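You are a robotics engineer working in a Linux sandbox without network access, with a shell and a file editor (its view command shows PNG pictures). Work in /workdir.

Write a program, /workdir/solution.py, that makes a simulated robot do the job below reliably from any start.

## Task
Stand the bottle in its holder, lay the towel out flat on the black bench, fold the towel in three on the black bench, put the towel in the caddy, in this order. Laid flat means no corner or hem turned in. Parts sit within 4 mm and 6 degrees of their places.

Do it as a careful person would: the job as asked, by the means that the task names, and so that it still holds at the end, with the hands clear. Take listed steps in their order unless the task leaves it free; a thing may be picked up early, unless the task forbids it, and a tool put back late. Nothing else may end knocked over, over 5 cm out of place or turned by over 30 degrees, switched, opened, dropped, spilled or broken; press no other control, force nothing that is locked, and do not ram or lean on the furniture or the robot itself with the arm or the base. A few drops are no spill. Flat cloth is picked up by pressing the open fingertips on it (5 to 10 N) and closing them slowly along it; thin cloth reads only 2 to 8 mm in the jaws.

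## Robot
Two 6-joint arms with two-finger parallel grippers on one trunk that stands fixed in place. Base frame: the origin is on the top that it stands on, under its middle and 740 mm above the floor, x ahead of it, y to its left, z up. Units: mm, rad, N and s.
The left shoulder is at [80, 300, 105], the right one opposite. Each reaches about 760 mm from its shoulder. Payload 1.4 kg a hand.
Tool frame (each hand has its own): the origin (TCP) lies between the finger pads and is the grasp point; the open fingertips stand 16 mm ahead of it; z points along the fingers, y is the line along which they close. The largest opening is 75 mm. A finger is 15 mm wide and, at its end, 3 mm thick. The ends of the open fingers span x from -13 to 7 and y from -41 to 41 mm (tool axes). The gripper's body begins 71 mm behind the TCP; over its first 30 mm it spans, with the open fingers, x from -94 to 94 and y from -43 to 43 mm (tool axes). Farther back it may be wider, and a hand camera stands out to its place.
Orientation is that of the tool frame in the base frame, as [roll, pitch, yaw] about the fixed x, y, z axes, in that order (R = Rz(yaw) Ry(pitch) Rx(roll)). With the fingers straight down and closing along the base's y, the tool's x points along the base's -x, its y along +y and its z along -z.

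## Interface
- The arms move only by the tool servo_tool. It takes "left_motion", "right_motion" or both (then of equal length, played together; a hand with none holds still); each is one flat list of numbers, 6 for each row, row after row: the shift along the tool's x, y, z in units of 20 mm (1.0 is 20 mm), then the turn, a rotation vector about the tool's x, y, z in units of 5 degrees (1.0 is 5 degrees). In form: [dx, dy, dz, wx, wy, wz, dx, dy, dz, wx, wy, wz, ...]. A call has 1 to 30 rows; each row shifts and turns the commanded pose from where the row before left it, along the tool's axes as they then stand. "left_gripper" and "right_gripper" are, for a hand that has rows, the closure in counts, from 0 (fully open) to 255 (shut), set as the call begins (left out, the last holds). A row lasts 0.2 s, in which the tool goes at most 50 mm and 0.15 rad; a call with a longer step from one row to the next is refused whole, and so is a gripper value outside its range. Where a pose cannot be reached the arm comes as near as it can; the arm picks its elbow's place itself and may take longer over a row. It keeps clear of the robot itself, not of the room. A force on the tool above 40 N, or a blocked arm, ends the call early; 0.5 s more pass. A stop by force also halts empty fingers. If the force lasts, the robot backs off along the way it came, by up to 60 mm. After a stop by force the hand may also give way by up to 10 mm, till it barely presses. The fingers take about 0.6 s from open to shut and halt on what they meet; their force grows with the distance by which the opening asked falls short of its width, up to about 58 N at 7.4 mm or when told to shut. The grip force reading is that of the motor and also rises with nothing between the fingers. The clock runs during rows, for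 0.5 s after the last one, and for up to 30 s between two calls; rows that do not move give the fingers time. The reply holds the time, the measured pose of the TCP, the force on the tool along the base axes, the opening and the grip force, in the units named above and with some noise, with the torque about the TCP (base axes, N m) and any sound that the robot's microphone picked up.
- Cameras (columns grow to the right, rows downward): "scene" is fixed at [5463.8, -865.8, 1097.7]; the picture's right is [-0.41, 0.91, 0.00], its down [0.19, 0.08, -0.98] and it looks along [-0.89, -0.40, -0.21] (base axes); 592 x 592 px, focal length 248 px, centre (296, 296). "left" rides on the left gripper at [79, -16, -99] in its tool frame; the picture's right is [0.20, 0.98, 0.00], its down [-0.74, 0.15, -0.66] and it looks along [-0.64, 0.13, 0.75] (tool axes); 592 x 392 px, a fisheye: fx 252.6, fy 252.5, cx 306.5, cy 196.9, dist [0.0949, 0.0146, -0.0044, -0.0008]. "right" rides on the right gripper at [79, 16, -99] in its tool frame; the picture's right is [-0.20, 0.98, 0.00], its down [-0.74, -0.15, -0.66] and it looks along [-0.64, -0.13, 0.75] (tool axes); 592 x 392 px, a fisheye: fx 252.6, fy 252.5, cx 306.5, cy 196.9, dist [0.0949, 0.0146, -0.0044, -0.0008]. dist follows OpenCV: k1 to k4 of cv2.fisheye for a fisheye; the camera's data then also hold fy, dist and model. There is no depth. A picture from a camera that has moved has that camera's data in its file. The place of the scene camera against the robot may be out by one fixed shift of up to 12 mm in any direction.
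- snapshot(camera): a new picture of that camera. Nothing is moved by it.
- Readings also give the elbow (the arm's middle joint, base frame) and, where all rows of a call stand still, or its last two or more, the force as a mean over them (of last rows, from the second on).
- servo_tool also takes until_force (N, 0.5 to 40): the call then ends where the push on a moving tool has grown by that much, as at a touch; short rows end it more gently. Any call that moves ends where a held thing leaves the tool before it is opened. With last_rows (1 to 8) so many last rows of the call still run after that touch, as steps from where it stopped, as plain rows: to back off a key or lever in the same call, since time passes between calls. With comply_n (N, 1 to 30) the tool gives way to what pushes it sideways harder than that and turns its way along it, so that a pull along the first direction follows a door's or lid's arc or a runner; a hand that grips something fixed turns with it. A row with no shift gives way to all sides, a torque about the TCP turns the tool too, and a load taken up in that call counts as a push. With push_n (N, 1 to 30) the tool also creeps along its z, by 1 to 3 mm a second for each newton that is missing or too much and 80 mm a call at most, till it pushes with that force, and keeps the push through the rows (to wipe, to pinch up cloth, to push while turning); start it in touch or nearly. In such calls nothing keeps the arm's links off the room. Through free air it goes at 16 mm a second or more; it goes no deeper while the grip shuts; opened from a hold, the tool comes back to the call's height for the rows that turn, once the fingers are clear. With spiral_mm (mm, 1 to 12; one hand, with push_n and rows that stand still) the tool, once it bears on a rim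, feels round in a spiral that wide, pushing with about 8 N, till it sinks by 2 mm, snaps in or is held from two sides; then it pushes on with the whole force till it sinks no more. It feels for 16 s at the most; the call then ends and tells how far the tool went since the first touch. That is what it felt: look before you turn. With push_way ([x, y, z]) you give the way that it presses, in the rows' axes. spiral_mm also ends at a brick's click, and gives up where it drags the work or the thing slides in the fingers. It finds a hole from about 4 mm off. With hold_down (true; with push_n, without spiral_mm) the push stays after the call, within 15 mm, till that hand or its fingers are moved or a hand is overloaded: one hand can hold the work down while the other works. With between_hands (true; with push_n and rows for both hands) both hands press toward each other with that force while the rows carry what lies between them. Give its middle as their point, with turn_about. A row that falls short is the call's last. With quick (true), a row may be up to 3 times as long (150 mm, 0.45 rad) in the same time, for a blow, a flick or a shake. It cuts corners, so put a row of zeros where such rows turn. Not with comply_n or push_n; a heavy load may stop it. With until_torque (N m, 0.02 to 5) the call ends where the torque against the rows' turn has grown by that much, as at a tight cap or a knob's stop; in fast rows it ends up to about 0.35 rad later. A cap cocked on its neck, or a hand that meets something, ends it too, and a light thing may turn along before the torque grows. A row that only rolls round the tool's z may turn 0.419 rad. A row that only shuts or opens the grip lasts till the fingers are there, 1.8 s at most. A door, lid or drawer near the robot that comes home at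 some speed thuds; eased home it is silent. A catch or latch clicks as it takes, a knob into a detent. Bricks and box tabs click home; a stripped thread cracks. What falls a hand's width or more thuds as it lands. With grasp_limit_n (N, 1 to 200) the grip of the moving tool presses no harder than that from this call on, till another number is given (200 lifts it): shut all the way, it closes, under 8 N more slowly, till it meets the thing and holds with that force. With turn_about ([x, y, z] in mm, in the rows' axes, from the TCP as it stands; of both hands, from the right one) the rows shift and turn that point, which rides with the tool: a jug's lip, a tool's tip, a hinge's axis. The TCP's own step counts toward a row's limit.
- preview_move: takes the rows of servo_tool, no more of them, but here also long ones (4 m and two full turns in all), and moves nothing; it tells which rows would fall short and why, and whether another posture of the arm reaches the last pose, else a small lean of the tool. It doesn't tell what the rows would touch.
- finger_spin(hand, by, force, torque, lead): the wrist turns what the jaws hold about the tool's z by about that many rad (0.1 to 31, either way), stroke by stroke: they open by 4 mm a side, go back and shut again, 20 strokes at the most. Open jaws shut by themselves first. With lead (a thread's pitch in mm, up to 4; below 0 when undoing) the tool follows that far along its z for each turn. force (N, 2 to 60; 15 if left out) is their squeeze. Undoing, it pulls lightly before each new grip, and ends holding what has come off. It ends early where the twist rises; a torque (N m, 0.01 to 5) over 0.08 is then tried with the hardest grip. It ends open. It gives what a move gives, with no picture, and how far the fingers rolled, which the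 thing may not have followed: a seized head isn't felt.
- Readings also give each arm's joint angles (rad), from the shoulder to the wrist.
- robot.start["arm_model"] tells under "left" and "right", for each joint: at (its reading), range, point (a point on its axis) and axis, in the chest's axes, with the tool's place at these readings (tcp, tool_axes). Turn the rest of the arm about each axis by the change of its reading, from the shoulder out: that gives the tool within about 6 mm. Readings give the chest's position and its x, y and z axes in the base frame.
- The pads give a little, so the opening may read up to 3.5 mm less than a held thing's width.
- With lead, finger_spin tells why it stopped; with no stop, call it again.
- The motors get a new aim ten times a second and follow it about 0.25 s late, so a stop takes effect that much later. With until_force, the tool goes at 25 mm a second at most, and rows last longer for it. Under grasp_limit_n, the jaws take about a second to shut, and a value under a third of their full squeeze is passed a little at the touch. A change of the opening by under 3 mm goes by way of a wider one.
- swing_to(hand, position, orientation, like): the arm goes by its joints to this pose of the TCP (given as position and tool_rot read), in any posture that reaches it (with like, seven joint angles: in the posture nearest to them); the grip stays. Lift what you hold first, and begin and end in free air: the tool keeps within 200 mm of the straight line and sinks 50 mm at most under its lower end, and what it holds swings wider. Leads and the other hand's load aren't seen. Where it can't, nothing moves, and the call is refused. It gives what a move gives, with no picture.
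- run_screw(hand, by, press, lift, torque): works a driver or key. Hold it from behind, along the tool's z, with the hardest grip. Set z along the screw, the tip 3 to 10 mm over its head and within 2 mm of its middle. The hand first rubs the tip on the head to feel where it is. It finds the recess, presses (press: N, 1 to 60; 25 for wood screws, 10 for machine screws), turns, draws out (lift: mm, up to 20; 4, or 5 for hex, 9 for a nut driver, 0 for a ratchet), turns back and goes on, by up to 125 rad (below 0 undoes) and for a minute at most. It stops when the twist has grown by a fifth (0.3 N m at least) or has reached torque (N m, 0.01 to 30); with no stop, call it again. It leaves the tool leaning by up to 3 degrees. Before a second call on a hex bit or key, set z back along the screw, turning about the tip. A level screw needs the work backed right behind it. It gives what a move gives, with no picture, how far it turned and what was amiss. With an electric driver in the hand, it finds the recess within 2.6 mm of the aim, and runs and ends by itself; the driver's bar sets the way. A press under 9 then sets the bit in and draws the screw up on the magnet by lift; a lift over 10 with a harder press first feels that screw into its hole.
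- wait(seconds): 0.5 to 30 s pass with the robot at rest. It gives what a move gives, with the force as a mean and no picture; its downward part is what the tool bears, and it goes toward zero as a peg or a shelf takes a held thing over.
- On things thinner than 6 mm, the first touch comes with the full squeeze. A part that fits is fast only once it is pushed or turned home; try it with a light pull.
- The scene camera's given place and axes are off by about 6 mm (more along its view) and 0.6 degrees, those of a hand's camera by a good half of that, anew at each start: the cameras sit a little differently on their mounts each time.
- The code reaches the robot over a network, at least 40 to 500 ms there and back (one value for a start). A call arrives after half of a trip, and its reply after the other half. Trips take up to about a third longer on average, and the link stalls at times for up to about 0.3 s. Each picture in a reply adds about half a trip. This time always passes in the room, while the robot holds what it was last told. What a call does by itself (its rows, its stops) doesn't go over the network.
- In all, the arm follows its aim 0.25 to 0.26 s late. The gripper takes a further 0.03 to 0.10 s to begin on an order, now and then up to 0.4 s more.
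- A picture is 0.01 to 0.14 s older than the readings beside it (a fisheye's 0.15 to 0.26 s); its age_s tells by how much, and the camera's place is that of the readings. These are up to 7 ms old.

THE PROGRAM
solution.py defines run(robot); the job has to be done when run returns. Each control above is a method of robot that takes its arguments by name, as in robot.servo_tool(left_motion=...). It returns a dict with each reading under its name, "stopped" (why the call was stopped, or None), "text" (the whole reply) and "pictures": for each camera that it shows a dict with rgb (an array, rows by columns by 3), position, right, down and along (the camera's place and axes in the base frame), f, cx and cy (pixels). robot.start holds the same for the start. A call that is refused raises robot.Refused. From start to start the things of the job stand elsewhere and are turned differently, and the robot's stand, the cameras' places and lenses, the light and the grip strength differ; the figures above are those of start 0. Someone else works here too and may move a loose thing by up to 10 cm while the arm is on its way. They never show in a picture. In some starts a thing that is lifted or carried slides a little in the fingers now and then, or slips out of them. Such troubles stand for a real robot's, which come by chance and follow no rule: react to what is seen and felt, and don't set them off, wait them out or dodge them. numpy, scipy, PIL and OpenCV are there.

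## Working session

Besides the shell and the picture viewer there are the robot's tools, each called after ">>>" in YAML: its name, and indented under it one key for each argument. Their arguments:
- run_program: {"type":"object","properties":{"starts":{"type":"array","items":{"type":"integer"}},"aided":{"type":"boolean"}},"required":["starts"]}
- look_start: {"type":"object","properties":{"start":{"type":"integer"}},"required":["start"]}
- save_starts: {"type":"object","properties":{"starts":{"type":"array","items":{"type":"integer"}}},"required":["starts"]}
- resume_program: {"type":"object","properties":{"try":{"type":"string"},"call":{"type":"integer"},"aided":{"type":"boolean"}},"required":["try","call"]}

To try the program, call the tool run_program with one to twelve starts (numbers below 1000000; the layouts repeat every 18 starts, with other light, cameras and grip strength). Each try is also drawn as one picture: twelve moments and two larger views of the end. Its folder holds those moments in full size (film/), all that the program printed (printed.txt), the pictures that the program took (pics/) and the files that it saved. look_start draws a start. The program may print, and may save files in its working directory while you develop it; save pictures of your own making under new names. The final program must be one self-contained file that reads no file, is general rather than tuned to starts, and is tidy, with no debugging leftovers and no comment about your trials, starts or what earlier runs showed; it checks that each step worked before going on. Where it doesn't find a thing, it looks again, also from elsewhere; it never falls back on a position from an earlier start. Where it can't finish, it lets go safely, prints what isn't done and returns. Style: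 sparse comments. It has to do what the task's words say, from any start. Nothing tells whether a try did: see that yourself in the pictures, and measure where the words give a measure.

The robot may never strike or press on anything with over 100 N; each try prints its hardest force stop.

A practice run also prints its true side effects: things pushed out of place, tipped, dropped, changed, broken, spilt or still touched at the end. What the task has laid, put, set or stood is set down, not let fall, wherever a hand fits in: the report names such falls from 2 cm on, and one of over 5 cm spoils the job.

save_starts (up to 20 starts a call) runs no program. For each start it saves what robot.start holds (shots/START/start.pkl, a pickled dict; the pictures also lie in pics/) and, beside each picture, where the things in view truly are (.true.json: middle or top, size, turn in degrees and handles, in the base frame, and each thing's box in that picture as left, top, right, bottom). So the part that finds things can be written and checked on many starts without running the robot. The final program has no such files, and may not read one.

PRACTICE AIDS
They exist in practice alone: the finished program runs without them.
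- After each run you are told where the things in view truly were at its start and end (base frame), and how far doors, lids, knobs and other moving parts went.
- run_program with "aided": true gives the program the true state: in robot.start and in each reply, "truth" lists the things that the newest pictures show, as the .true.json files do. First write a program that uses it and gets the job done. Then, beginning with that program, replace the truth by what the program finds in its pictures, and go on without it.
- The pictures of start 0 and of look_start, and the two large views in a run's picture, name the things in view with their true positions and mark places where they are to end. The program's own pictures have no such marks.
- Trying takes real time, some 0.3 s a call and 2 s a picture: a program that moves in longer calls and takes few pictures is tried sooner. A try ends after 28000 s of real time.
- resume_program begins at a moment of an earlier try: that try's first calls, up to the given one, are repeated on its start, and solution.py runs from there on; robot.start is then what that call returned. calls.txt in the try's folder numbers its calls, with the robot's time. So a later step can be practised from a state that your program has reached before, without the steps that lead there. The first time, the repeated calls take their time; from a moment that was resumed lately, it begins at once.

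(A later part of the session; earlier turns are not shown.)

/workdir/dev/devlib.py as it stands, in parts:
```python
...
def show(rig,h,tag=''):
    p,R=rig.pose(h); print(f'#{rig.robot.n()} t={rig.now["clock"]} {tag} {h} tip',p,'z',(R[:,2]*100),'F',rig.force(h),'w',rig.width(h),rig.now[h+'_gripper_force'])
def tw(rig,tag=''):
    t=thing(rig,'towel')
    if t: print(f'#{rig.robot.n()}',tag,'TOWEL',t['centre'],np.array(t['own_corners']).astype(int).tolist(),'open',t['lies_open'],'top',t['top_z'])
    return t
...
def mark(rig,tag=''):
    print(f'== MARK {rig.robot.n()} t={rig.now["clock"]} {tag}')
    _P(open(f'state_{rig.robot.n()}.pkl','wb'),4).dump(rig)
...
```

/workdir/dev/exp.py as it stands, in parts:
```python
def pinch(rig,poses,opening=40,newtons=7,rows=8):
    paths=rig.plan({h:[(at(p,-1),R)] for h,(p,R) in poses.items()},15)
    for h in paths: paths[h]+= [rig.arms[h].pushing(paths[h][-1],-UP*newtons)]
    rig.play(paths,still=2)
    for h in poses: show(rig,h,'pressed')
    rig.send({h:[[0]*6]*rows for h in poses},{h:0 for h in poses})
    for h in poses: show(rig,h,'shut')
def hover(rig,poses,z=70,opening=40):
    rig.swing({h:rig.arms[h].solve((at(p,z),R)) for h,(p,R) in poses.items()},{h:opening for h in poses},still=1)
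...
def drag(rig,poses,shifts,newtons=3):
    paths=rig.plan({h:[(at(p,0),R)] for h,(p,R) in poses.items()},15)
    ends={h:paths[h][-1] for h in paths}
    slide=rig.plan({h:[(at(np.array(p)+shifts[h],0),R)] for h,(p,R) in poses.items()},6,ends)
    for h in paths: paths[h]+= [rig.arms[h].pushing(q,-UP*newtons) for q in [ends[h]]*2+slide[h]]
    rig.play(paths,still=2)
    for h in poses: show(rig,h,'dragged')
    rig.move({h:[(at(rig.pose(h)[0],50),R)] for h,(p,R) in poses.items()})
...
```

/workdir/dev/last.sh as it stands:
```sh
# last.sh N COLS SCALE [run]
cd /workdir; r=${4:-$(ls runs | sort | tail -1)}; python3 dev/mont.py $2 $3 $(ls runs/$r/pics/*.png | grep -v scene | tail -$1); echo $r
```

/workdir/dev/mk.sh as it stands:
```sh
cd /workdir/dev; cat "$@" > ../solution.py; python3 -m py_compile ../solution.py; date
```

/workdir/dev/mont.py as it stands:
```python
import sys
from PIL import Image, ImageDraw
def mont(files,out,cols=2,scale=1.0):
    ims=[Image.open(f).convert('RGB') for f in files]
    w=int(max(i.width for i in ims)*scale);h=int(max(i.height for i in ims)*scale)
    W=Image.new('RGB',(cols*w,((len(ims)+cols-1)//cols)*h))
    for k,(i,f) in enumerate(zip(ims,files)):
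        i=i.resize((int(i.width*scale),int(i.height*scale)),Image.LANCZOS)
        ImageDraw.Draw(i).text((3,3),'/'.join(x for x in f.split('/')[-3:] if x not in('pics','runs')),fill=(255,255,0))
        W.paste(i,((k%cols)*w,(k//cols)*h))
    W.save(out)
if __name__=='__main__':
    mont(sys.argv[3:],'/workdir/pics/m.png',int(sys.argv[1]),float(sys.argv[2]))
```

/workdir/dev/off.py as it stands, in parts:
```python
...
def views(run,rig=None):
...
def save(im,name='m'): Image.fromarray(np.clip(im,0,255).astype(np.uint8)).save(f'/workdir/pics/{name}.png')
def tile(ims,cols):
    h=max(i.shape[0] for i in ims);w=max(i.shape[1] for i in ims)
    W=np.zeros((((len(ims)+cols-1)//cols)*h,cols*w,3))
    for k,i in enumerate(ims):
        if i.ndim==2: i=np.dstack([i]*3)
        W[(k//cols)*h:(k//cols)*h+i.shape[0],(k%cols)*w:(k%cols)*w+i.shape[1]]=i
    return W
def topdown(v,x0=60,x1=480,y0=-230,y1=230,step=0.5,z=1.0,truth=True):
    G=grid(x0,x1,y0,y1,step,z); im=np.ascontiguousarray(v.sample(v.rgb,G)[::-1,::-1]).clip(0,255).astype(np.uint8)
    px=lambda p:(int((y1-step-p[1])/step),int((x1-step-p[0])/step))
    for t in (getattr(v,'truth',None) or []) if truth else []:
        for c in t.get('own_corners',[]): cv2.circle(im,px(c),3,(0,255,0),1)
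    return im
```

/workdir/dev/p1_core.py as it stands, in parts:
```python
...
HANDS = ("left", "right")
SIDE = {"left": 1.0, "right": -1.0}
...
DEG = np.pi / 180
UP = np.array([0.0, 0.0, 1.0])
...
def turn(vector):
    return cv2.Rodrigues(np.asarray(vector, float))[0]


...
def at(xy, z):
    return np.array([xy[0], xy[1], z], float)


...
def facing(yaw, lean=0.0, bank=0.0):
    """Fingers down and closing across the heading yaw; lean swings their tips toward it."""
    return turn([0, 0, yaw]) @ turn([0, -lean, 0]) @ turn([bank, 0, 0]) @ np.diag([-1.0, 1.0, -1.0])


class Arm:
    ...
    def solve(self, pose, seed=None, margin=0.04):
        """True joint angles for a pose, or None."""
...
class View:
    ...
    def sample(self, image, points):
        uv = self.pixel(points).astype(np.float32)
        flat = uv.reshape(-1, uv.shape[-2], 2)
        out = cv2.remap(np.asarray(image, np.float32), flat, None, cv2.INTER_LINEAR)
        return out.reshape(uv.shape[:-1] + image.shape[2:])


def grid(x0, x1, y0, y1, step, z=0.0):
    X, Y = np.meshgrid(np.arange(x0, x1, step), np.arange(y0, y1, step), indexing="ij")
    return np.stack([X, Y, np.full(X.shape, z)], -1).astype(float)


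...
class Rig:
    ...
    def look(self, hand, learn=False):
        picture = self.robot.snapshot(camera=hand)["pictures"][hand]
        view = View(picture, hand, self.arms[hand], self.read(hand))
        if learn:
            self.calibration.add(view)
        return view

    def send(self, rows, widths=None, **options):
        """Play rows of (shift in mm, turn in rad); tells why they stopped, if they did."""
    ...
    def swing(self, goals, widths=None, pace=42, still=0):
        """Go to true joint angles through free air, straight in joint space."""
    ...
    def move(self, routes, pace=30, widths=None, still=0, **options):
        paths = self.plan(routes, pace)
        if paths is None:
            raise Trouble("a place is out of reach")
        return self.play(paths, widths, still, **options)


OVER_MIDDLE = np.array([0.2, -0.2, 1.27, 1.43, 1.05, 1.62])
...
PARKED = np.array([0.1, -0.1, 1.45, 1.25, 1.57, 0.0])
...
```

```bash
cd /workdir/dev; cat > t6.py <<'EOF'
RESUME=('017_start11',51)
def go(rig):
    rig.swing({'right':PARKED})
    h='left'
    for p,z,yaw,lean in (((385,130),50,-90,10),((380,170),25,-110,30),((400,150),40,-20,0),((140,140),45,-90,0),((170,170),25,-90,20)):
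        q=rig.arms[h].solve((at(p,z),facing(yaw*DEG,lean*DEG)))
        if q is None: print('no',p); continue
        rig.swing({h:q},still=1); rig.look(h)
EOF
sh mk.sh p1_core.py devlib.py exp.py t6.py
```

```text
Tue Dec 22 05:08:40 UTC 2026
```

>>> resume_program:
  try: "017_start11"
  call: 51
  aided: true

```text
start 11: the program ran to its end; ended at 103 s after 11 calls; force stops 0; side effects: none; picture: runs/019_start11/film.png
truly, at the start (base frame, mm): towel middle [300.0, 84.0, 14.0], its own corners [[340.0, 62.0, 1.0], [380.0, 117.0, 1.0], [195.0, 112.0, 1.0], [205.0, -46.0, 1.0]], 36% lying open; black bench top [125.0, 300.0, 0.0], turned 90.0 degrees; caddy top [265.0, 600.0, 4.0], turned 90.0 degrees; caddy middle [265.0, 630.0, 21.0], turned 90.0 degrees
truly, at the end (base frame, mm): towel middle [253.0, 9.0, 2.0], its own corners [[409.0, -129.0, 3.0], [385.0, 157.0, 1.0], [114.0, 147.0, 7.0], [117.0, -145.0, 1.0]], 96% lying open; black bench top [125.0, 300.0, 0.0], turned 90.0 degrees; caddy top [265.0, 600.0, 4.0], turned 90.0 degrees
== MARK 62 t=102.4 end
real time in calls 20
```

```bash
cd /workdir; sh dev/last.sh 4 2 1.5
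```

```text
019_start11
```

View /workdir/pics/m.png

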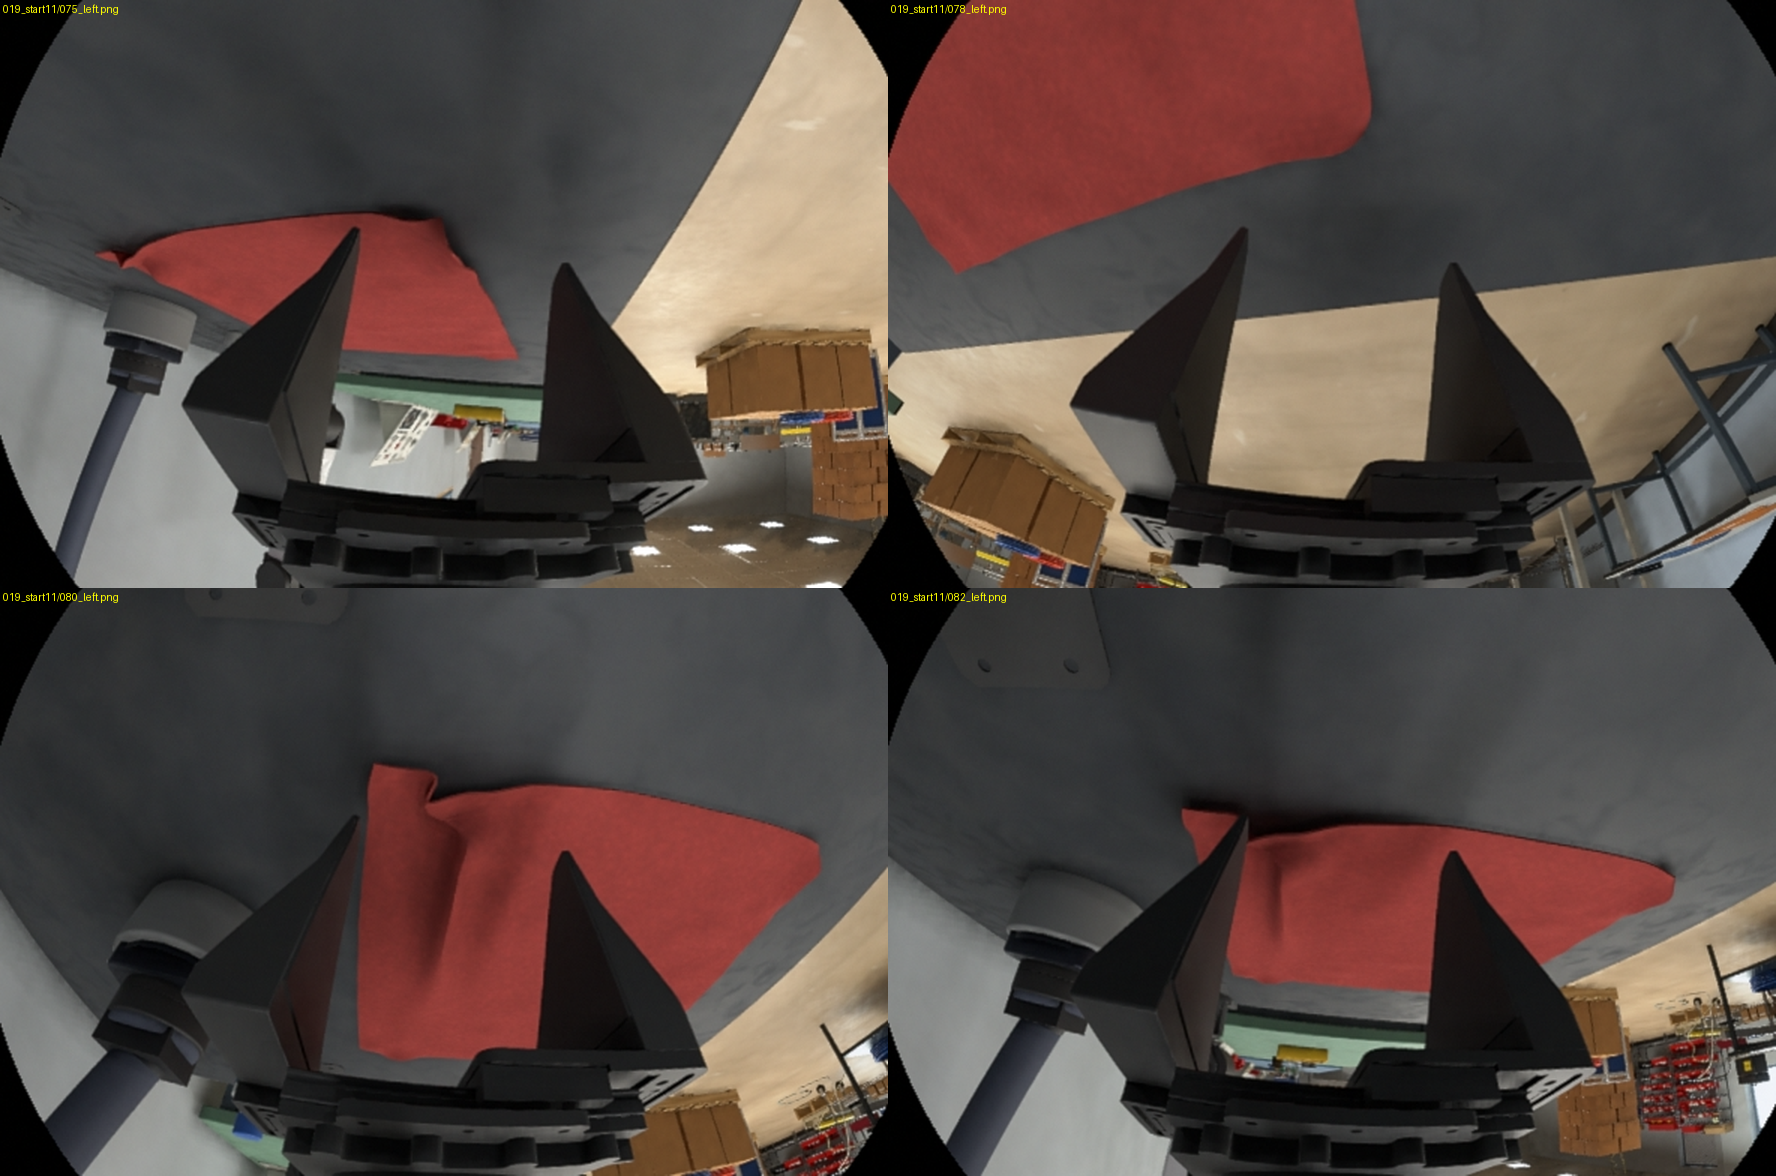

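```bash
cd /workdir/dev; cat >> exp.py <<'EOF'
def redness(rgb):
    r,g,b=np.moveaxis(rgb.astype(np.float32),2,0)
    return (r-np.maximum(g,b)-0.5*abs(g-b))/(r+15)
def outline(v,z=1.0):
    G=grid(-60,620,-450,450,1.0,z)
    m=(v.sample(redness(v.rgb),G)>0.33)&(v.sample(v.lens,G)>0.5)
    cs=cv2.findContours(m.astype(np.uint8),cv2.RETR_EXTERNAL,cv2.CHAIN_APPROX_NONE)[0]
    c=max(cs,key=cv2.contourArea)[:,0]; return G[c[:,1],c[:,0],:2]
def quad(v):
    c=outline(v); return {k:c[np.argmax(c@d)] for k,d in dict(nl=(-1,1),nr=(-1,-1),fl=(1,1),fr=(1,-1)).items()}
def top(rig,h='right'):
    o=[x for x in HANDS if x!=h][0]
    rig.swing({h:PARKED,o:PARKED},{h:75,o:75}); rig.swing({h:OVER_MIDDLE},still=2); v=rig.look(h); tw(rig,'top'); q=quad(v); print(q); rig.swing({h:PARKED}); return q
EOF
cat > t6.py <<'EOF'
RESUME=('019_start11',62)
def go(rig):
    rig.swing({'left':PARKED})
    P={'left':((106,138),facing(0)),'right':((270,90),facing(20*DEG,5*DEG))}
    hover(rig,P,50,0); drag(rig,P,{'left':[-5,0],'right':[45,-5]},4); rig.look('left'); tw(rig)
    top(rig,'right')
EOF
sh mk.sh p1_core.py devlib.py exp.py t6.py
```

```text
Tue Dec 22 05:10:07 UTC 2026
```

>>> resume_program:
  try: "019_start11"
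  call: 62
  aided: true

```text
start 11: the program ran to its end; ended at 125 s after 9 calls; force stops 0; side effects: none; picture: runs/020_start11/film.png
truly, at the start (base frame, mm): towel middle [300.0, 84.0, 14.0], its own corners [[340.0, 62.0, 1.0], [380.0, 117.0, 1.0], [195.0, 112.0, 1.0], [205.0, -46.0, 1.0]], 36% lying open; black bench top [125.0, 300.0, 0.0], turned 90.0 degrees; caddy top [265.0, 600.0, 4.0], turned 90.0 degrees; caddy middle [265.0, 630.0, 21.0], turned 90.0 degrees
truly, at the end (base frame, mm): towel middle [267.0, 8.0, 1.0], its own corners [[414.0, -140.0, 3.0], [403.0, 146.0, 1.0], [117.0, 152.0, 7.0], [123.0, -134.0, 1.0]], 98% lying open; black bench top [125.0, 300.0, 0.0], turned 90.0 degrees; caddy top [265.0, 600.0, 4.0], turned 90.0 degrees
#65 t=113.9 dragged left tip [104.7 137.5  -0.1] z [   1.1    0.4 -100. ] F [ 3.  -1.8  4.7] w 0.3 44.1
#65 t=113.9 dragged right tip [303.6  84.3  -0.9] z [  5.9   2.6 -99.8] F [-6.2 -3.5  2.3] w 0.1 45.8
#67  TOWEL [267.0, 8.0, 1.0] [[414, -140, 3], [403, 146, 1], [117, 152, 7], [123, -134, 1]] open 0.98 top 12.0
#70 top TOWEL [267.0, 8.0, 1.0] [[414, -140, 3], [403, 146, 1], [117, 152, 7], [123, -134, 1]] open 0.98 top 12.0
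{'nl': array([ 99., 158.]), 'nr': array([ 110., -131.]), 'fl': array([394., 154.]), 'fr': array([ 402., -131.])}
== MARK 71 t=125.2 end
real time in calls 27
```

```bash
cd /workdir/dev; cat > td.py <<'EOF'
from off import *
ims=[]
for a in sys.argv[1:]:
    run,_,idx=a.partition(':'); V=views(run+'*' if len(run)==3 else run)
    for i in (idx.split(',') if idx else ['-1']): ims.append(topdown(V[int(i)],step=0.7 if len(sys.argv)<4 else 0.9,truth=False))
save(tile(ims,min(3,len(ims))))
EOF
python3 td.py 020:0,-1
```

```text
(no output)
```

View /workdir/pics/m.png

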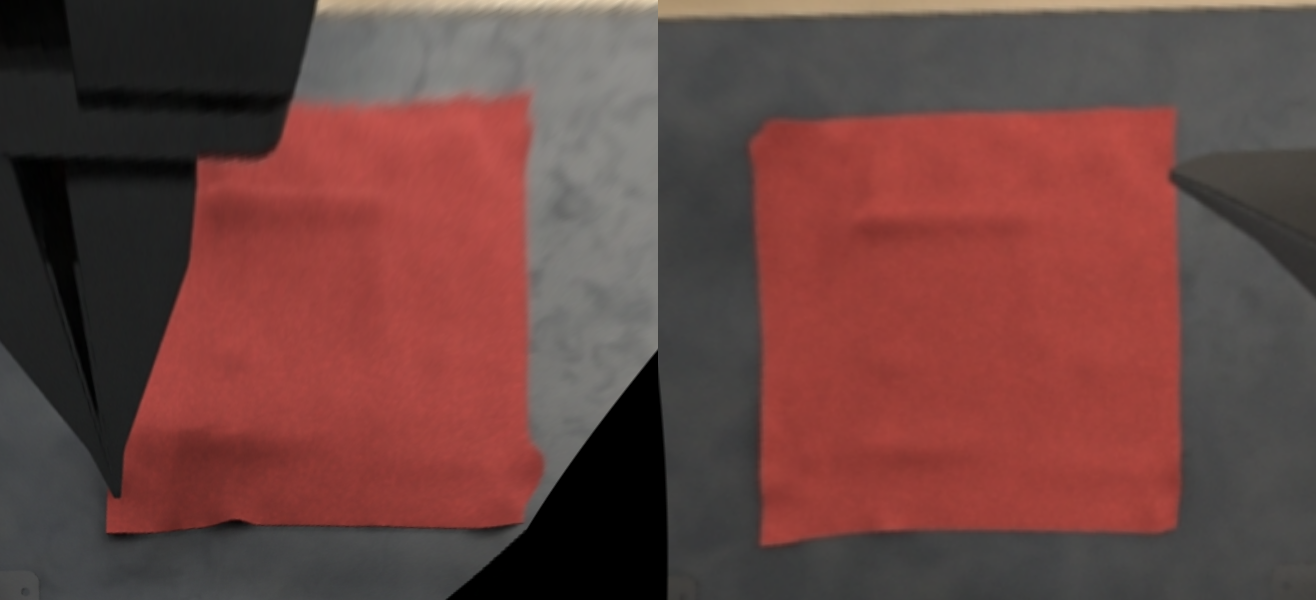

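```bash
cd /workdir/dev; cat >> exp.py <<'EOF'
def Ry(d): return turn([0,d*DEG,0])
def fold(rig,P,x1,theta,opening=36,height=75,zend=10,pull=0):
    hover(rig,P,50,opening)
    for h in HANDS: rig.look(h)
    pinch(rig,P); rig.look('left'); tw(rig,'pinched')
    routes={}
    for h,(p,R) in P.items():
        routes[h]=[]
        for t in np.linspace(0,1,9)[1:]:
            a=t*np.pi; x=p[0]+(x1-p[0])*(1-np.cos(a))/2; z=height*np.sin(a)**0.8+zend*t if t<1 else zend
            routes[h].append((np.array([x,p[1]+SIDE[h]*pull,z]),Ry(theta*max(0,2*t-1))@R))
    rig.move(routes,pace=20,still=2); mark(rig)
    for h in HANDS: show(rig,h,'over'); rig.look(h)
    tw(rig,'over')
    rig.send({h:[[0]*6]*3 for h in HANDS},{h:16 for h in HANDS})
    rig.move({h:[(r[-1][0]-r[-1][1][:,2]*25,r[-1][1]),(r[-1][0]-r[-1][1][:,2]*25+UP*40,P[h][1])] for h,r in routes.items()},pace=15)
    for h in HANDS: rig.look(h)
    tw(rig,'released')
EOF
cat > t6.py <<'EOF'
RESUME=('020_start11',71)
def go(rig):
    P={'left':((108,138),facing(-90*DEG,10*DEG)),'right':((113,-118),facing(90*DEG,10*DEG))}
    fold(rig,P,292,25)
    top(rig,'right')
EOF
sh mk.sh p1_core.py devlib.py exp.py t6.py
```

```text
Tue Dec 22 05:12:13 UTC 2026
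```

>>> resume_program:
  try: "020_start11"
  call: 71
  aided: true

```text
start 11: the program ran to its end; ended at 154 s after 19 calls; force stops 0; side effects: none; picture: runs/021_start11/film.png
truly, at the start (base frame, mm): towel middle [300.0, 84.0, 14.0], its own corners [[340.0, 62.0, 1.0], [380.0, 117.0, 1.0], [195.0, 112.0, 1.0], [205.0, -46.0, 1.0]], 36% lying open; black bench top [125.0, 300.0, 0.0], turned 90.0 degrees; caddy top [265.0, 600.0, 4.0], turned 90.0 degrees; caddy middle [265.0, 630.0, 21.0], turned 90.0 degrees
truly, at the end (base frame, mm): lens cleaner bottle middle [37.0, -118.0, 53.0], turned -120.0 degrees; towel middle [268.0, 8.0, 1.0], its own corners [[416.0, -138.0, 3.0], [403.0, 146.0, 1.0], [117.0, 152.0, 7.0], [124.0, -136.0, 1.0]], 98% lying open; black bench top [125.0, 300.0, 0.0], turned 90.0 degrees; caddy top [265.0, 600.0, 4.0], turned 90.0 degrees
   [short] 75 left hand out of reach, approached as far as the arm can: row 3 (row 3: the arm would meet the robot's body; short by 6.0 mm and 0.0 rad)
#75 t=131.5 pressed left tip [108.4 139.   19.1] z [  0.5 -17.3 -98.5] F [0.9 1.8 0.6] w 35.8 0.0
#75 t=131.5 pressed right tip [ 114.1 -116.6   13.9] z [  0.8  17.9 -98.4] F [-1.  -1.   1.8] w 36.2 0.1
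#76 t=133.9 shut left tip [108.2 138.9  19.1] z [  0.5 -17.3 -98.5] F [0.7 0.  1.2] w 0.1 46.0
#76 t=133.9 shut right tip [ 114.2 -117.5   12.9] z [  0.6  17.4 -98.5] F [-1.4  0.6  0.6] w 0.0 46.3
#77 pinched TOWEL [267.0, 8.0, 1.0] [[414, -140, 3], [403, 146, 1], [117, 152, 7], [123, -134, 1]] open 0.98 top 12.0
== MARK 78 t=138.2 
#78 t=138.2 over left tip [291.7 136.    7.2] z [-41.1 -16.3 -89.7] F [-4.7  1.2 -0.4] w 0.1 45.5
#79 t=138.2 over right tip [ 290.5 -119.6    5.7] z [-41.7  16.  -89.5] F [-4.7 -1.4 -0.5] w 0.0 46.3
#80 over TOWEL [267.0, 8.0, 1.0] [[414, -140, 3], [403, 146, 1], [117, 152, 7], [123, -134, 1]] open 0.98 top 12.0
#84 released TOWEL [268.0, 8.0, 1.0] [[416, -138, 3], [403, 146, 1], [117, 152, 7], [124, -136, 1]] open 0.98 top 12.0
#89 top TOWEL [268.0, 8.0, 1.0] [[416, -138, 3], [403, 146, 1], [117, 152, 7], [124, -136, 1]] open 0.98 top 12.0
{'nl': array([101., 158.]), 'nr': array([ 112., -131.]), 'fl': array([394., 155.]), 'fr': array([ 405., -129.])}
== MARK 90 t=153.7 end
real time in calls 45
```

```bash
cd /workdir/dev; cat > t6.py <<'EOF'
RESUME=('020_start11',71)
def go(rig):
    P={'left':((112,105),facing(-90*DEG,18*DEG)),'right':((113,-100),facing(90*DEG,18*DEG))}
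    fold(rig,P,292,25,zend=14)
    top(rig,'right')
EOF
sh mk.sh p1_core.py devlib.py exp.py t6.py
```

```text
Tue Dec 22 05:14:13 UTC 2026
```

>>> resume_program:
  try: "020_start11"
  call: 71
  aided: true

```text
start 11: the program ran to its end; ended at 154 s after 17 calls; force stops 0; side effects: none; picture: runs/022_start11/film.png
truly, at the start (base frame, mm): towel middle [300.0, 84.0, 14.0], its own corners [[340.0, 62.0, 1.0], [380.0, 117.0, 1.0], [195.0, 112.0, 1.0], [205.0, -46.0, 1.0]], 36% lying open; black bench top [125.0, 300.0, 0.0], turned 90.0 degrees; caddy top [265.0, 600.0, 4.0], turned 90.0 degrees; caddy middle [265.0, 630.0, 21.0], turned 90.0 degrees
truly, at the end (base frame, mm): lens cleaner bottle middle [37.0, -118.0, 53.0], turned -120.0 degrees; towel middle [289.0, -8.0, 4.0], its own corners [[432.0, -131.0, 3.0], [379.0, 147.0, 1.0], [117.0, 62.0, 6.0], [317.0, -139.0, 3.0]], 71% lying open; black bench top [125.0, 300.0, 0.0], turned 90.0 degrees; caddy top [265.0, 600.0, 4.0], turned 90.0 degrees
#75 t=132.4 pressed left tip [110.3 108.5   1. ] z [ -0.4 -29.8 -95.4] F [-1.4 -1.8  9.5] w 36.1 0.1
#75 t=132.4 pressed right tip [113.7 -99.4   2.9] z [  0.7  31.  -95.1] F [-1.8 -0.3 11.1] w 35.9 0.1
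#76 t=134.8 shut left tip [113.2 107.    1. ] z [  1.4 -30.1 -95.3] F [0.2 0.3 9.9] w 0.0 45.8
#76 t=134.8 shut right tip [115.8 -95.2   3.6] z [  1.5  32.5 -94.6] F [ 0.3 -1.2 10.5] w 1.4 59.8
#77 pinched TOWEL [258.0, 10.0, 3.0] [[405, -136, 3], [392, 152, 1], [113, 133, 16], [124, -123, 1]] open 0.93 top 20.0
== MARK 78 t=139.3 
#78 t=139.3 over left tip [291.7 105.2  14.3] z [-39.2 -30.8 -86.7] F [-3.8  1.3  0. ] w 0.0 46.1
#79 t=139.3 over right tip [ 292.3 -100.5   12.7] z [-39.1  30.1 -87. ] F [-4.  -1.7  0. ] w 1.1 60.2
#80 over TOWEL [286.0, -7.0, 4.0] [[424, -136, 3], [380, 147, 1], [115, 67, 6], [303, -131, 6]] open 0.71 top 20.0
#84 released TOWEL [289.0, -8.0, 4.0] [[432, -131, 3], [379, 147, 1], [117, 62, 6], [317, -139, 3]] open 0.71 top 20.0
#87 top TOWEL [289.0, -8.0, 4.0] [[432, -131, 3], [379, 147, 1], [117, 62, 6], [317, -139, 3]] open 0.71 top 20.0
{'nl': array([131., 106.]), 'nr': array([ 257., -150.]), 'fl': array([369., 152.]), 'fr': array([ 419., -123.])}
== MARK 88 t=153.9 end
real time in calls 65
```

```bash
cd /workdir; sh dev/last.sh 8 3 1.0
```

```text
022_start11
```

View /workdir/pics/m.png

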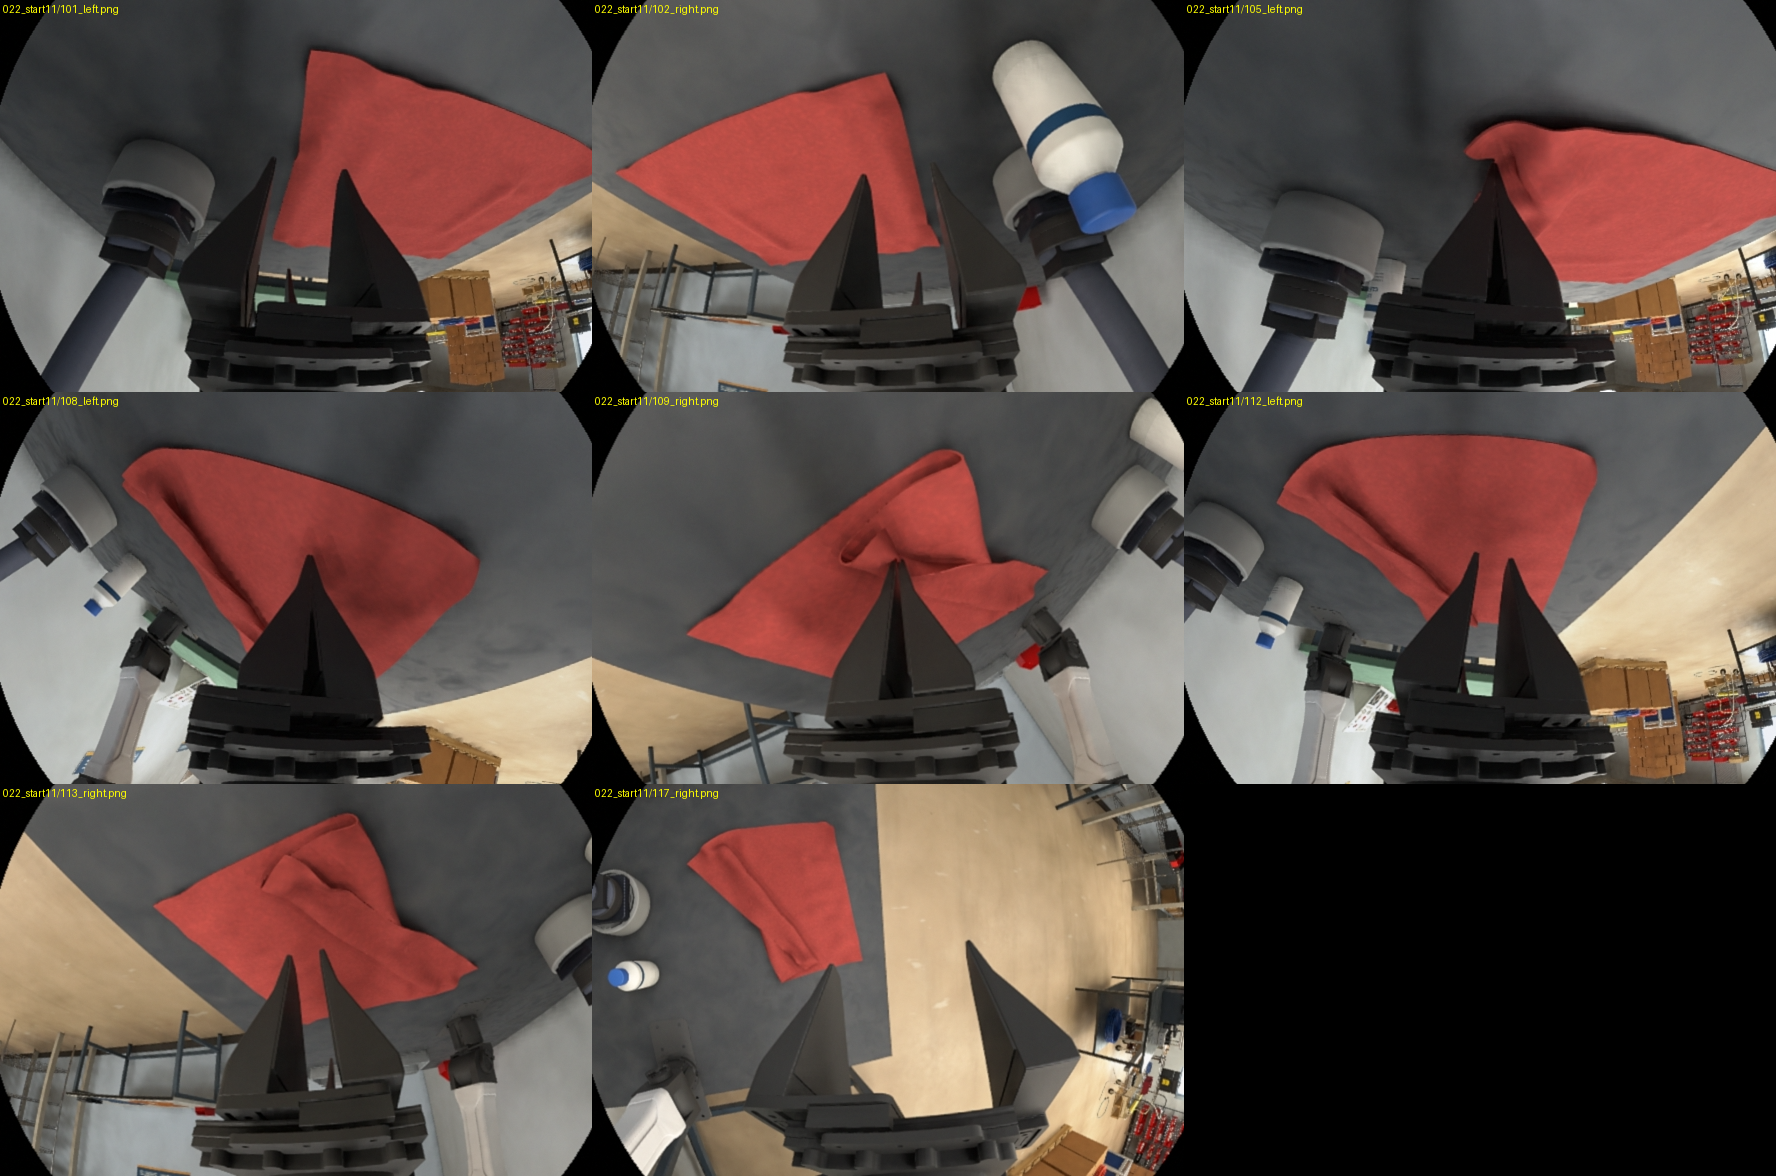

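```bash
cd /workdir/dev; cat > t6.py <<'EOF'
RESUME=('020_start11',71)
def go(rig):
    P={'left':((375,135),facing(0)),'right':((385,-115),facing(0))}
    hover(rig,P,50,0); drag(rig,P,{'left':[48,3],'right':[42,-3]},4)
    q=top(rig,'right'); mark(rig)
    P={'left':(q['nl']+[12,-10],facing(0)),'right':(q['nr']+[8,8],facing(0))}
    fold(rig,P,q['nr'][0]+185,15,opening=40,zend=14,pull=-3)
    top(rig,'right')
EOF
sh mk.sh p1_core.py devlib.py exp.py t6.py
```

```text
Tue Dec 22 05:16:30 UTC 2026
```

>>> resume_program:
  try: "020_start11"
  call: 71
  aided: true

```text
start 11: the program ran to its end; ended at 168 s after 24 calls; force stops 0; side effects: none; picture: runs/023_start11/film.png
truly, at the start (base frame, mm): towel middle [300.0, 84.0, 14.0], its own corners [[340.0, 62.0, 1.0], [380.0, 117.0, 1.0], [195.0, 112.0, 1.0], [205.0, -46.0, 1.0]], 36% lying open; black bench top [125.0, 300.0, 0.0], turned 90.0 degrees; caddy top [265.0, 600.0, 4.0], turned 90.0 degrees; caddy middle [265.0, 630.0, 21.0], turned 90.0 degrees
truly, at the end (base frame, mm): towel middle [354.0, 3.0, 4.0], its own corners [[442.0, -144.0, 3.0], [436.0, 146.0, 1.0], [330.0, 144.0, 10.0], [332.0, -130.0, 4.0]], 49% lying open; black bench top [125.0, 300.0, 0.0], turned 90.0 degrees; caddy top [265.0, 600.0, 4.0], turned 90.0 degrees
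#73 t=133.1 dragged left tip [417.3 138.   -2.4] z [  -1.1    0.8 -100. ] F [-6.1  2.   2.6] w 0.0 43.5
#73 t=133.1 dragged right tip [ 420.5 -118.3   -0.5] z [  -1.6   -0.4 -100. ] F [-5.7 -2.1  3.4] w 0.2 41.0
#77 top TOWEL [302.0, 7.0, 1.0] [[448, -144, 3], [446, 148, 1], [153, 155, 6], [155, -135, 1]] open 0.98 top 10.0
{'nl': array([139., 161.]), 'nr': array([ 144., -132.]), 'fl': array([435., 153.]), 'fr': array([ 438., -134.])}
== MARK 78 t=143.3 
#82 t=148.2 pressed left tip [152.2 152.   -0.2] z [   0.4   -0.3 -100. ] F [0.9 0.7 7.4] w 39.5 0.0
#82 t=148.2 pressed right tip [ 154.7 -123.3    2.1] z [   0.1    0.3 -100. ] F [ 1.5  0.1 10.1] w 39.9 0.1
#83 t=150.7 shut left tip [155.  147.2  -0.1] z [   1.3   -2.3 -100. ] F [0.1 0.4 7.8] w 0.8 59.1
#83 t=150.7 shut right tip [ 156.3 -113.5    1.7] z [  0.4   4.4 -99.9] F [2.2 1.8 9. ] w 2.3 60.2
#84 pinched TOWEL [296.0, 7.0, 2.0] [[441, -144, 3], [438, 148, 1], [162, 149, 1], [159, -115, 2]] open 0.93 top 15.0
== MARK 85 t=155.3 
#85 t=155.3 over left tip [326.6 144.   16. ] z [-25.3  -0.9 -96.8] F [-5.7  0.2 -0.8] w 0.8 59.2
#86 t=155.3 over right tip [ 326.7 -116.    15. ] z [-25.7   1.7 -96.6] F [-3.2 -0.7  0.3] w 2.2 60.1
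#87 over TOWEL [354.0, 3.0, 4.0] [[442, -144, 3], [436, 146, 1], [332, 143, 18], [331, -120, 18]] open 0.49 top 31.0
#91 released TOWEL [354.0, 3.0, 4.0] [[442, -144, 3], [436, 146, 1], [330, 144, 10], [332, -130, 4]] open 0.49 top 20.0
#94 top TOWEL [354.0, 3.0, 4.0] [[442, -144, 3], [436, 146, 1], [330, 144, 10], [332, -130, 4]] open 0.49 top 20.0
{'nl': array([278., 159.]), 'nr': array([ 286., -138.]), 'fl': array([424., 152.]), 'fr': array([ 431., -135.])}
== MARK 95 t=167.5 end
real time in calls 82
```

```bash
cd /workdir; sh dev/last.sh 9 3 1.0
```

```text
023_start11
```

View /workdir/pics/m.png

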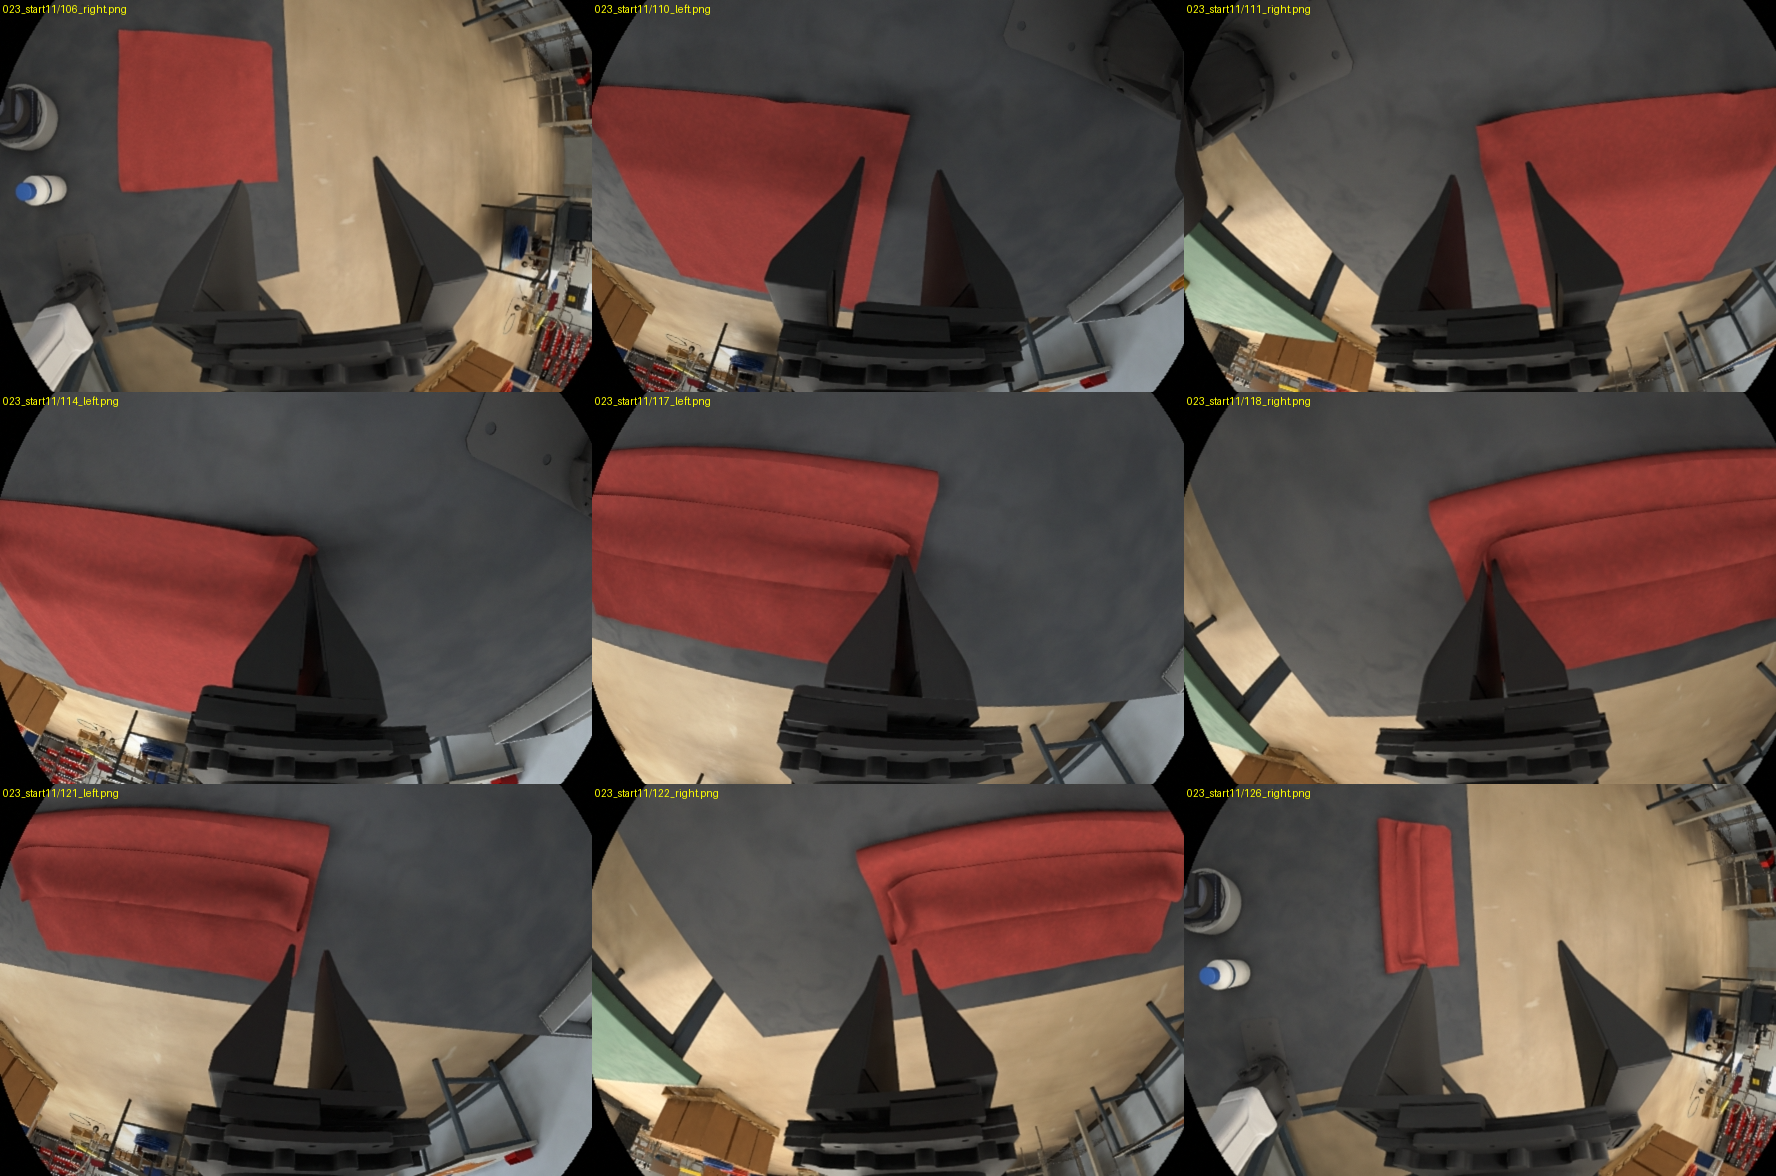

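```bash
cd /workdir/dev; cat > t6.py <<'EOF'
RESUME=('023_start11',78)
def go(rig):
    q={'nl':np.array([139., 161.]), 'nr': np.array([ 144., -132.])}
    P={'left':(q['nl']+[8,-10],facing(-90*DEG,2*DEG)),'right':(q['nr']+[6,8],facing(90*DEG,2*DEG))}
    fold(rig,P,q['nr'][0]+180,25,opening=40,zend=14,pull=0)
    top(rig,'right')
EOF
sh mk.sh p1_core.py devlib.py exp.py t6.py
```

```text
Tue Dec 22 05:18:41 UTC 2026
```

>>> resume_program:
  try: "023_start11"
  call: 78
  aided: true

```text
start 11: the program ran to its end; ended at 171 s after 19 calls; force stops 0; side effects: none; picture: runs/024_start11/film.png
truly, at the start (base frame, mm): towel middle [300.0, 84.0, 14.0], its own corners [[340.0, 62.0, 1.0], [380.0, 117.0, 1.0], [195.0, 112.0, 1.0], [205.0, -46.0, 1.0]], 36% lying open; black bench top [125.0, 300.0, 0.0], turned 90.0 degrees; caddy top [265.0, 600.0, 4.0], turned 90.0 degrees; caddy middle [265.0, 630.0, 21.0], turned 90.0 degrees
truly, at the end (base frame, mm): lens cleaner bottle middle [37.0, -118.0, 53.0], turned -120.0 degrees; towel middle [302.0, 7.0, 1.0], its own corners [[448.0, -144.0, 3.0], [446.0, 148.0, 1.0], [153.0, 155.0, 6.0], [155.0, -135.0, 1.0]], 98% lying open; black bench top [125.0, 300.0, 0.0], turned 90.0 degrees; caddy top [265.0, 600.0, 4.0], turned 90.0 degrees
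   [short] 82 right hand out of reach, approached as far as the arm can: row 1 (row 1: the arm would meet the other arm; short by 3.0 mm and 0.0 rad)
#82 t=149.1 pressed left tip [148.4 150.5  40.9] z [  0.5  -3.6 -99.9] F [-0.2 -0.3  2.1] w 39.5 0.1
#82 t=149.1 pressed right tip [ 153.  -124.3   42.4] z [  0.1   3.3 -99.9] F [0.8 0.8 0.6] w 39.5 0.0
#83 t=151.6 shut left tip [147.6 150.5  40.2] z [  0.4  -3.5 -99.9] F [ 1.  -1.4  0.7] w 0.0 46.3
#83 t=151.6 shut right tip [ 152.8 -123.1   42.3] z [  0.2   3.7 -99.9] F [0.2 0.2 0.9] w 0.2 45.9
#84 pinched TOWEL [302.0, 7.0, 1.0] [[448, -144, 3], [446, 148, 1], [153, 155, 6], [155, -135, 1]] open 0.98 top 10.0
== MARK 85 t=155.8 
#85 t=155.8 over left tip [320.5 150.6  11.6] z [-41.6  -2.9 -90.9] F [-4.3  0.9 -0.7] w 0.0 46.2
#86 t=155.8 over right tip [ 322.5 -123.2   13. ] z [-41.2   3.6 -91. ] F [-5.  -2.6 -0.2] w 0.2 46.2
#87 over TOWEL [302.0, 7.0, 1.0] [[448, -144, 3], [446, 148, 1], [153, 155, 6], [155, -135, 1]] open 0.98 top 10.0
#91 released TOWEL [302.0, 7.0, 1.0] [[448, -144, 3], [446, 148, 1], [153, 155, 6], [155, -135, 1]] open 0.98 top 10.0
#96 top TOWEL [302.0, 7.0, 1.0] [[448, -144, 3], [446, 148, 1], [153, 155, 6], [155, -135, 1]] open 0.98 top 10.0
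{'nl': array([136., 161.]), 'nr': array([ 141., -129.]), 'fl': array([431., 158.]), 'fr': array([ 436., -134.])}
== MARK 97 t=171.1 end
real time in calls 36
```

```bash
cd /workdir; sh dev/last.sh 8 3 1.0
```

```text
024_start11
```

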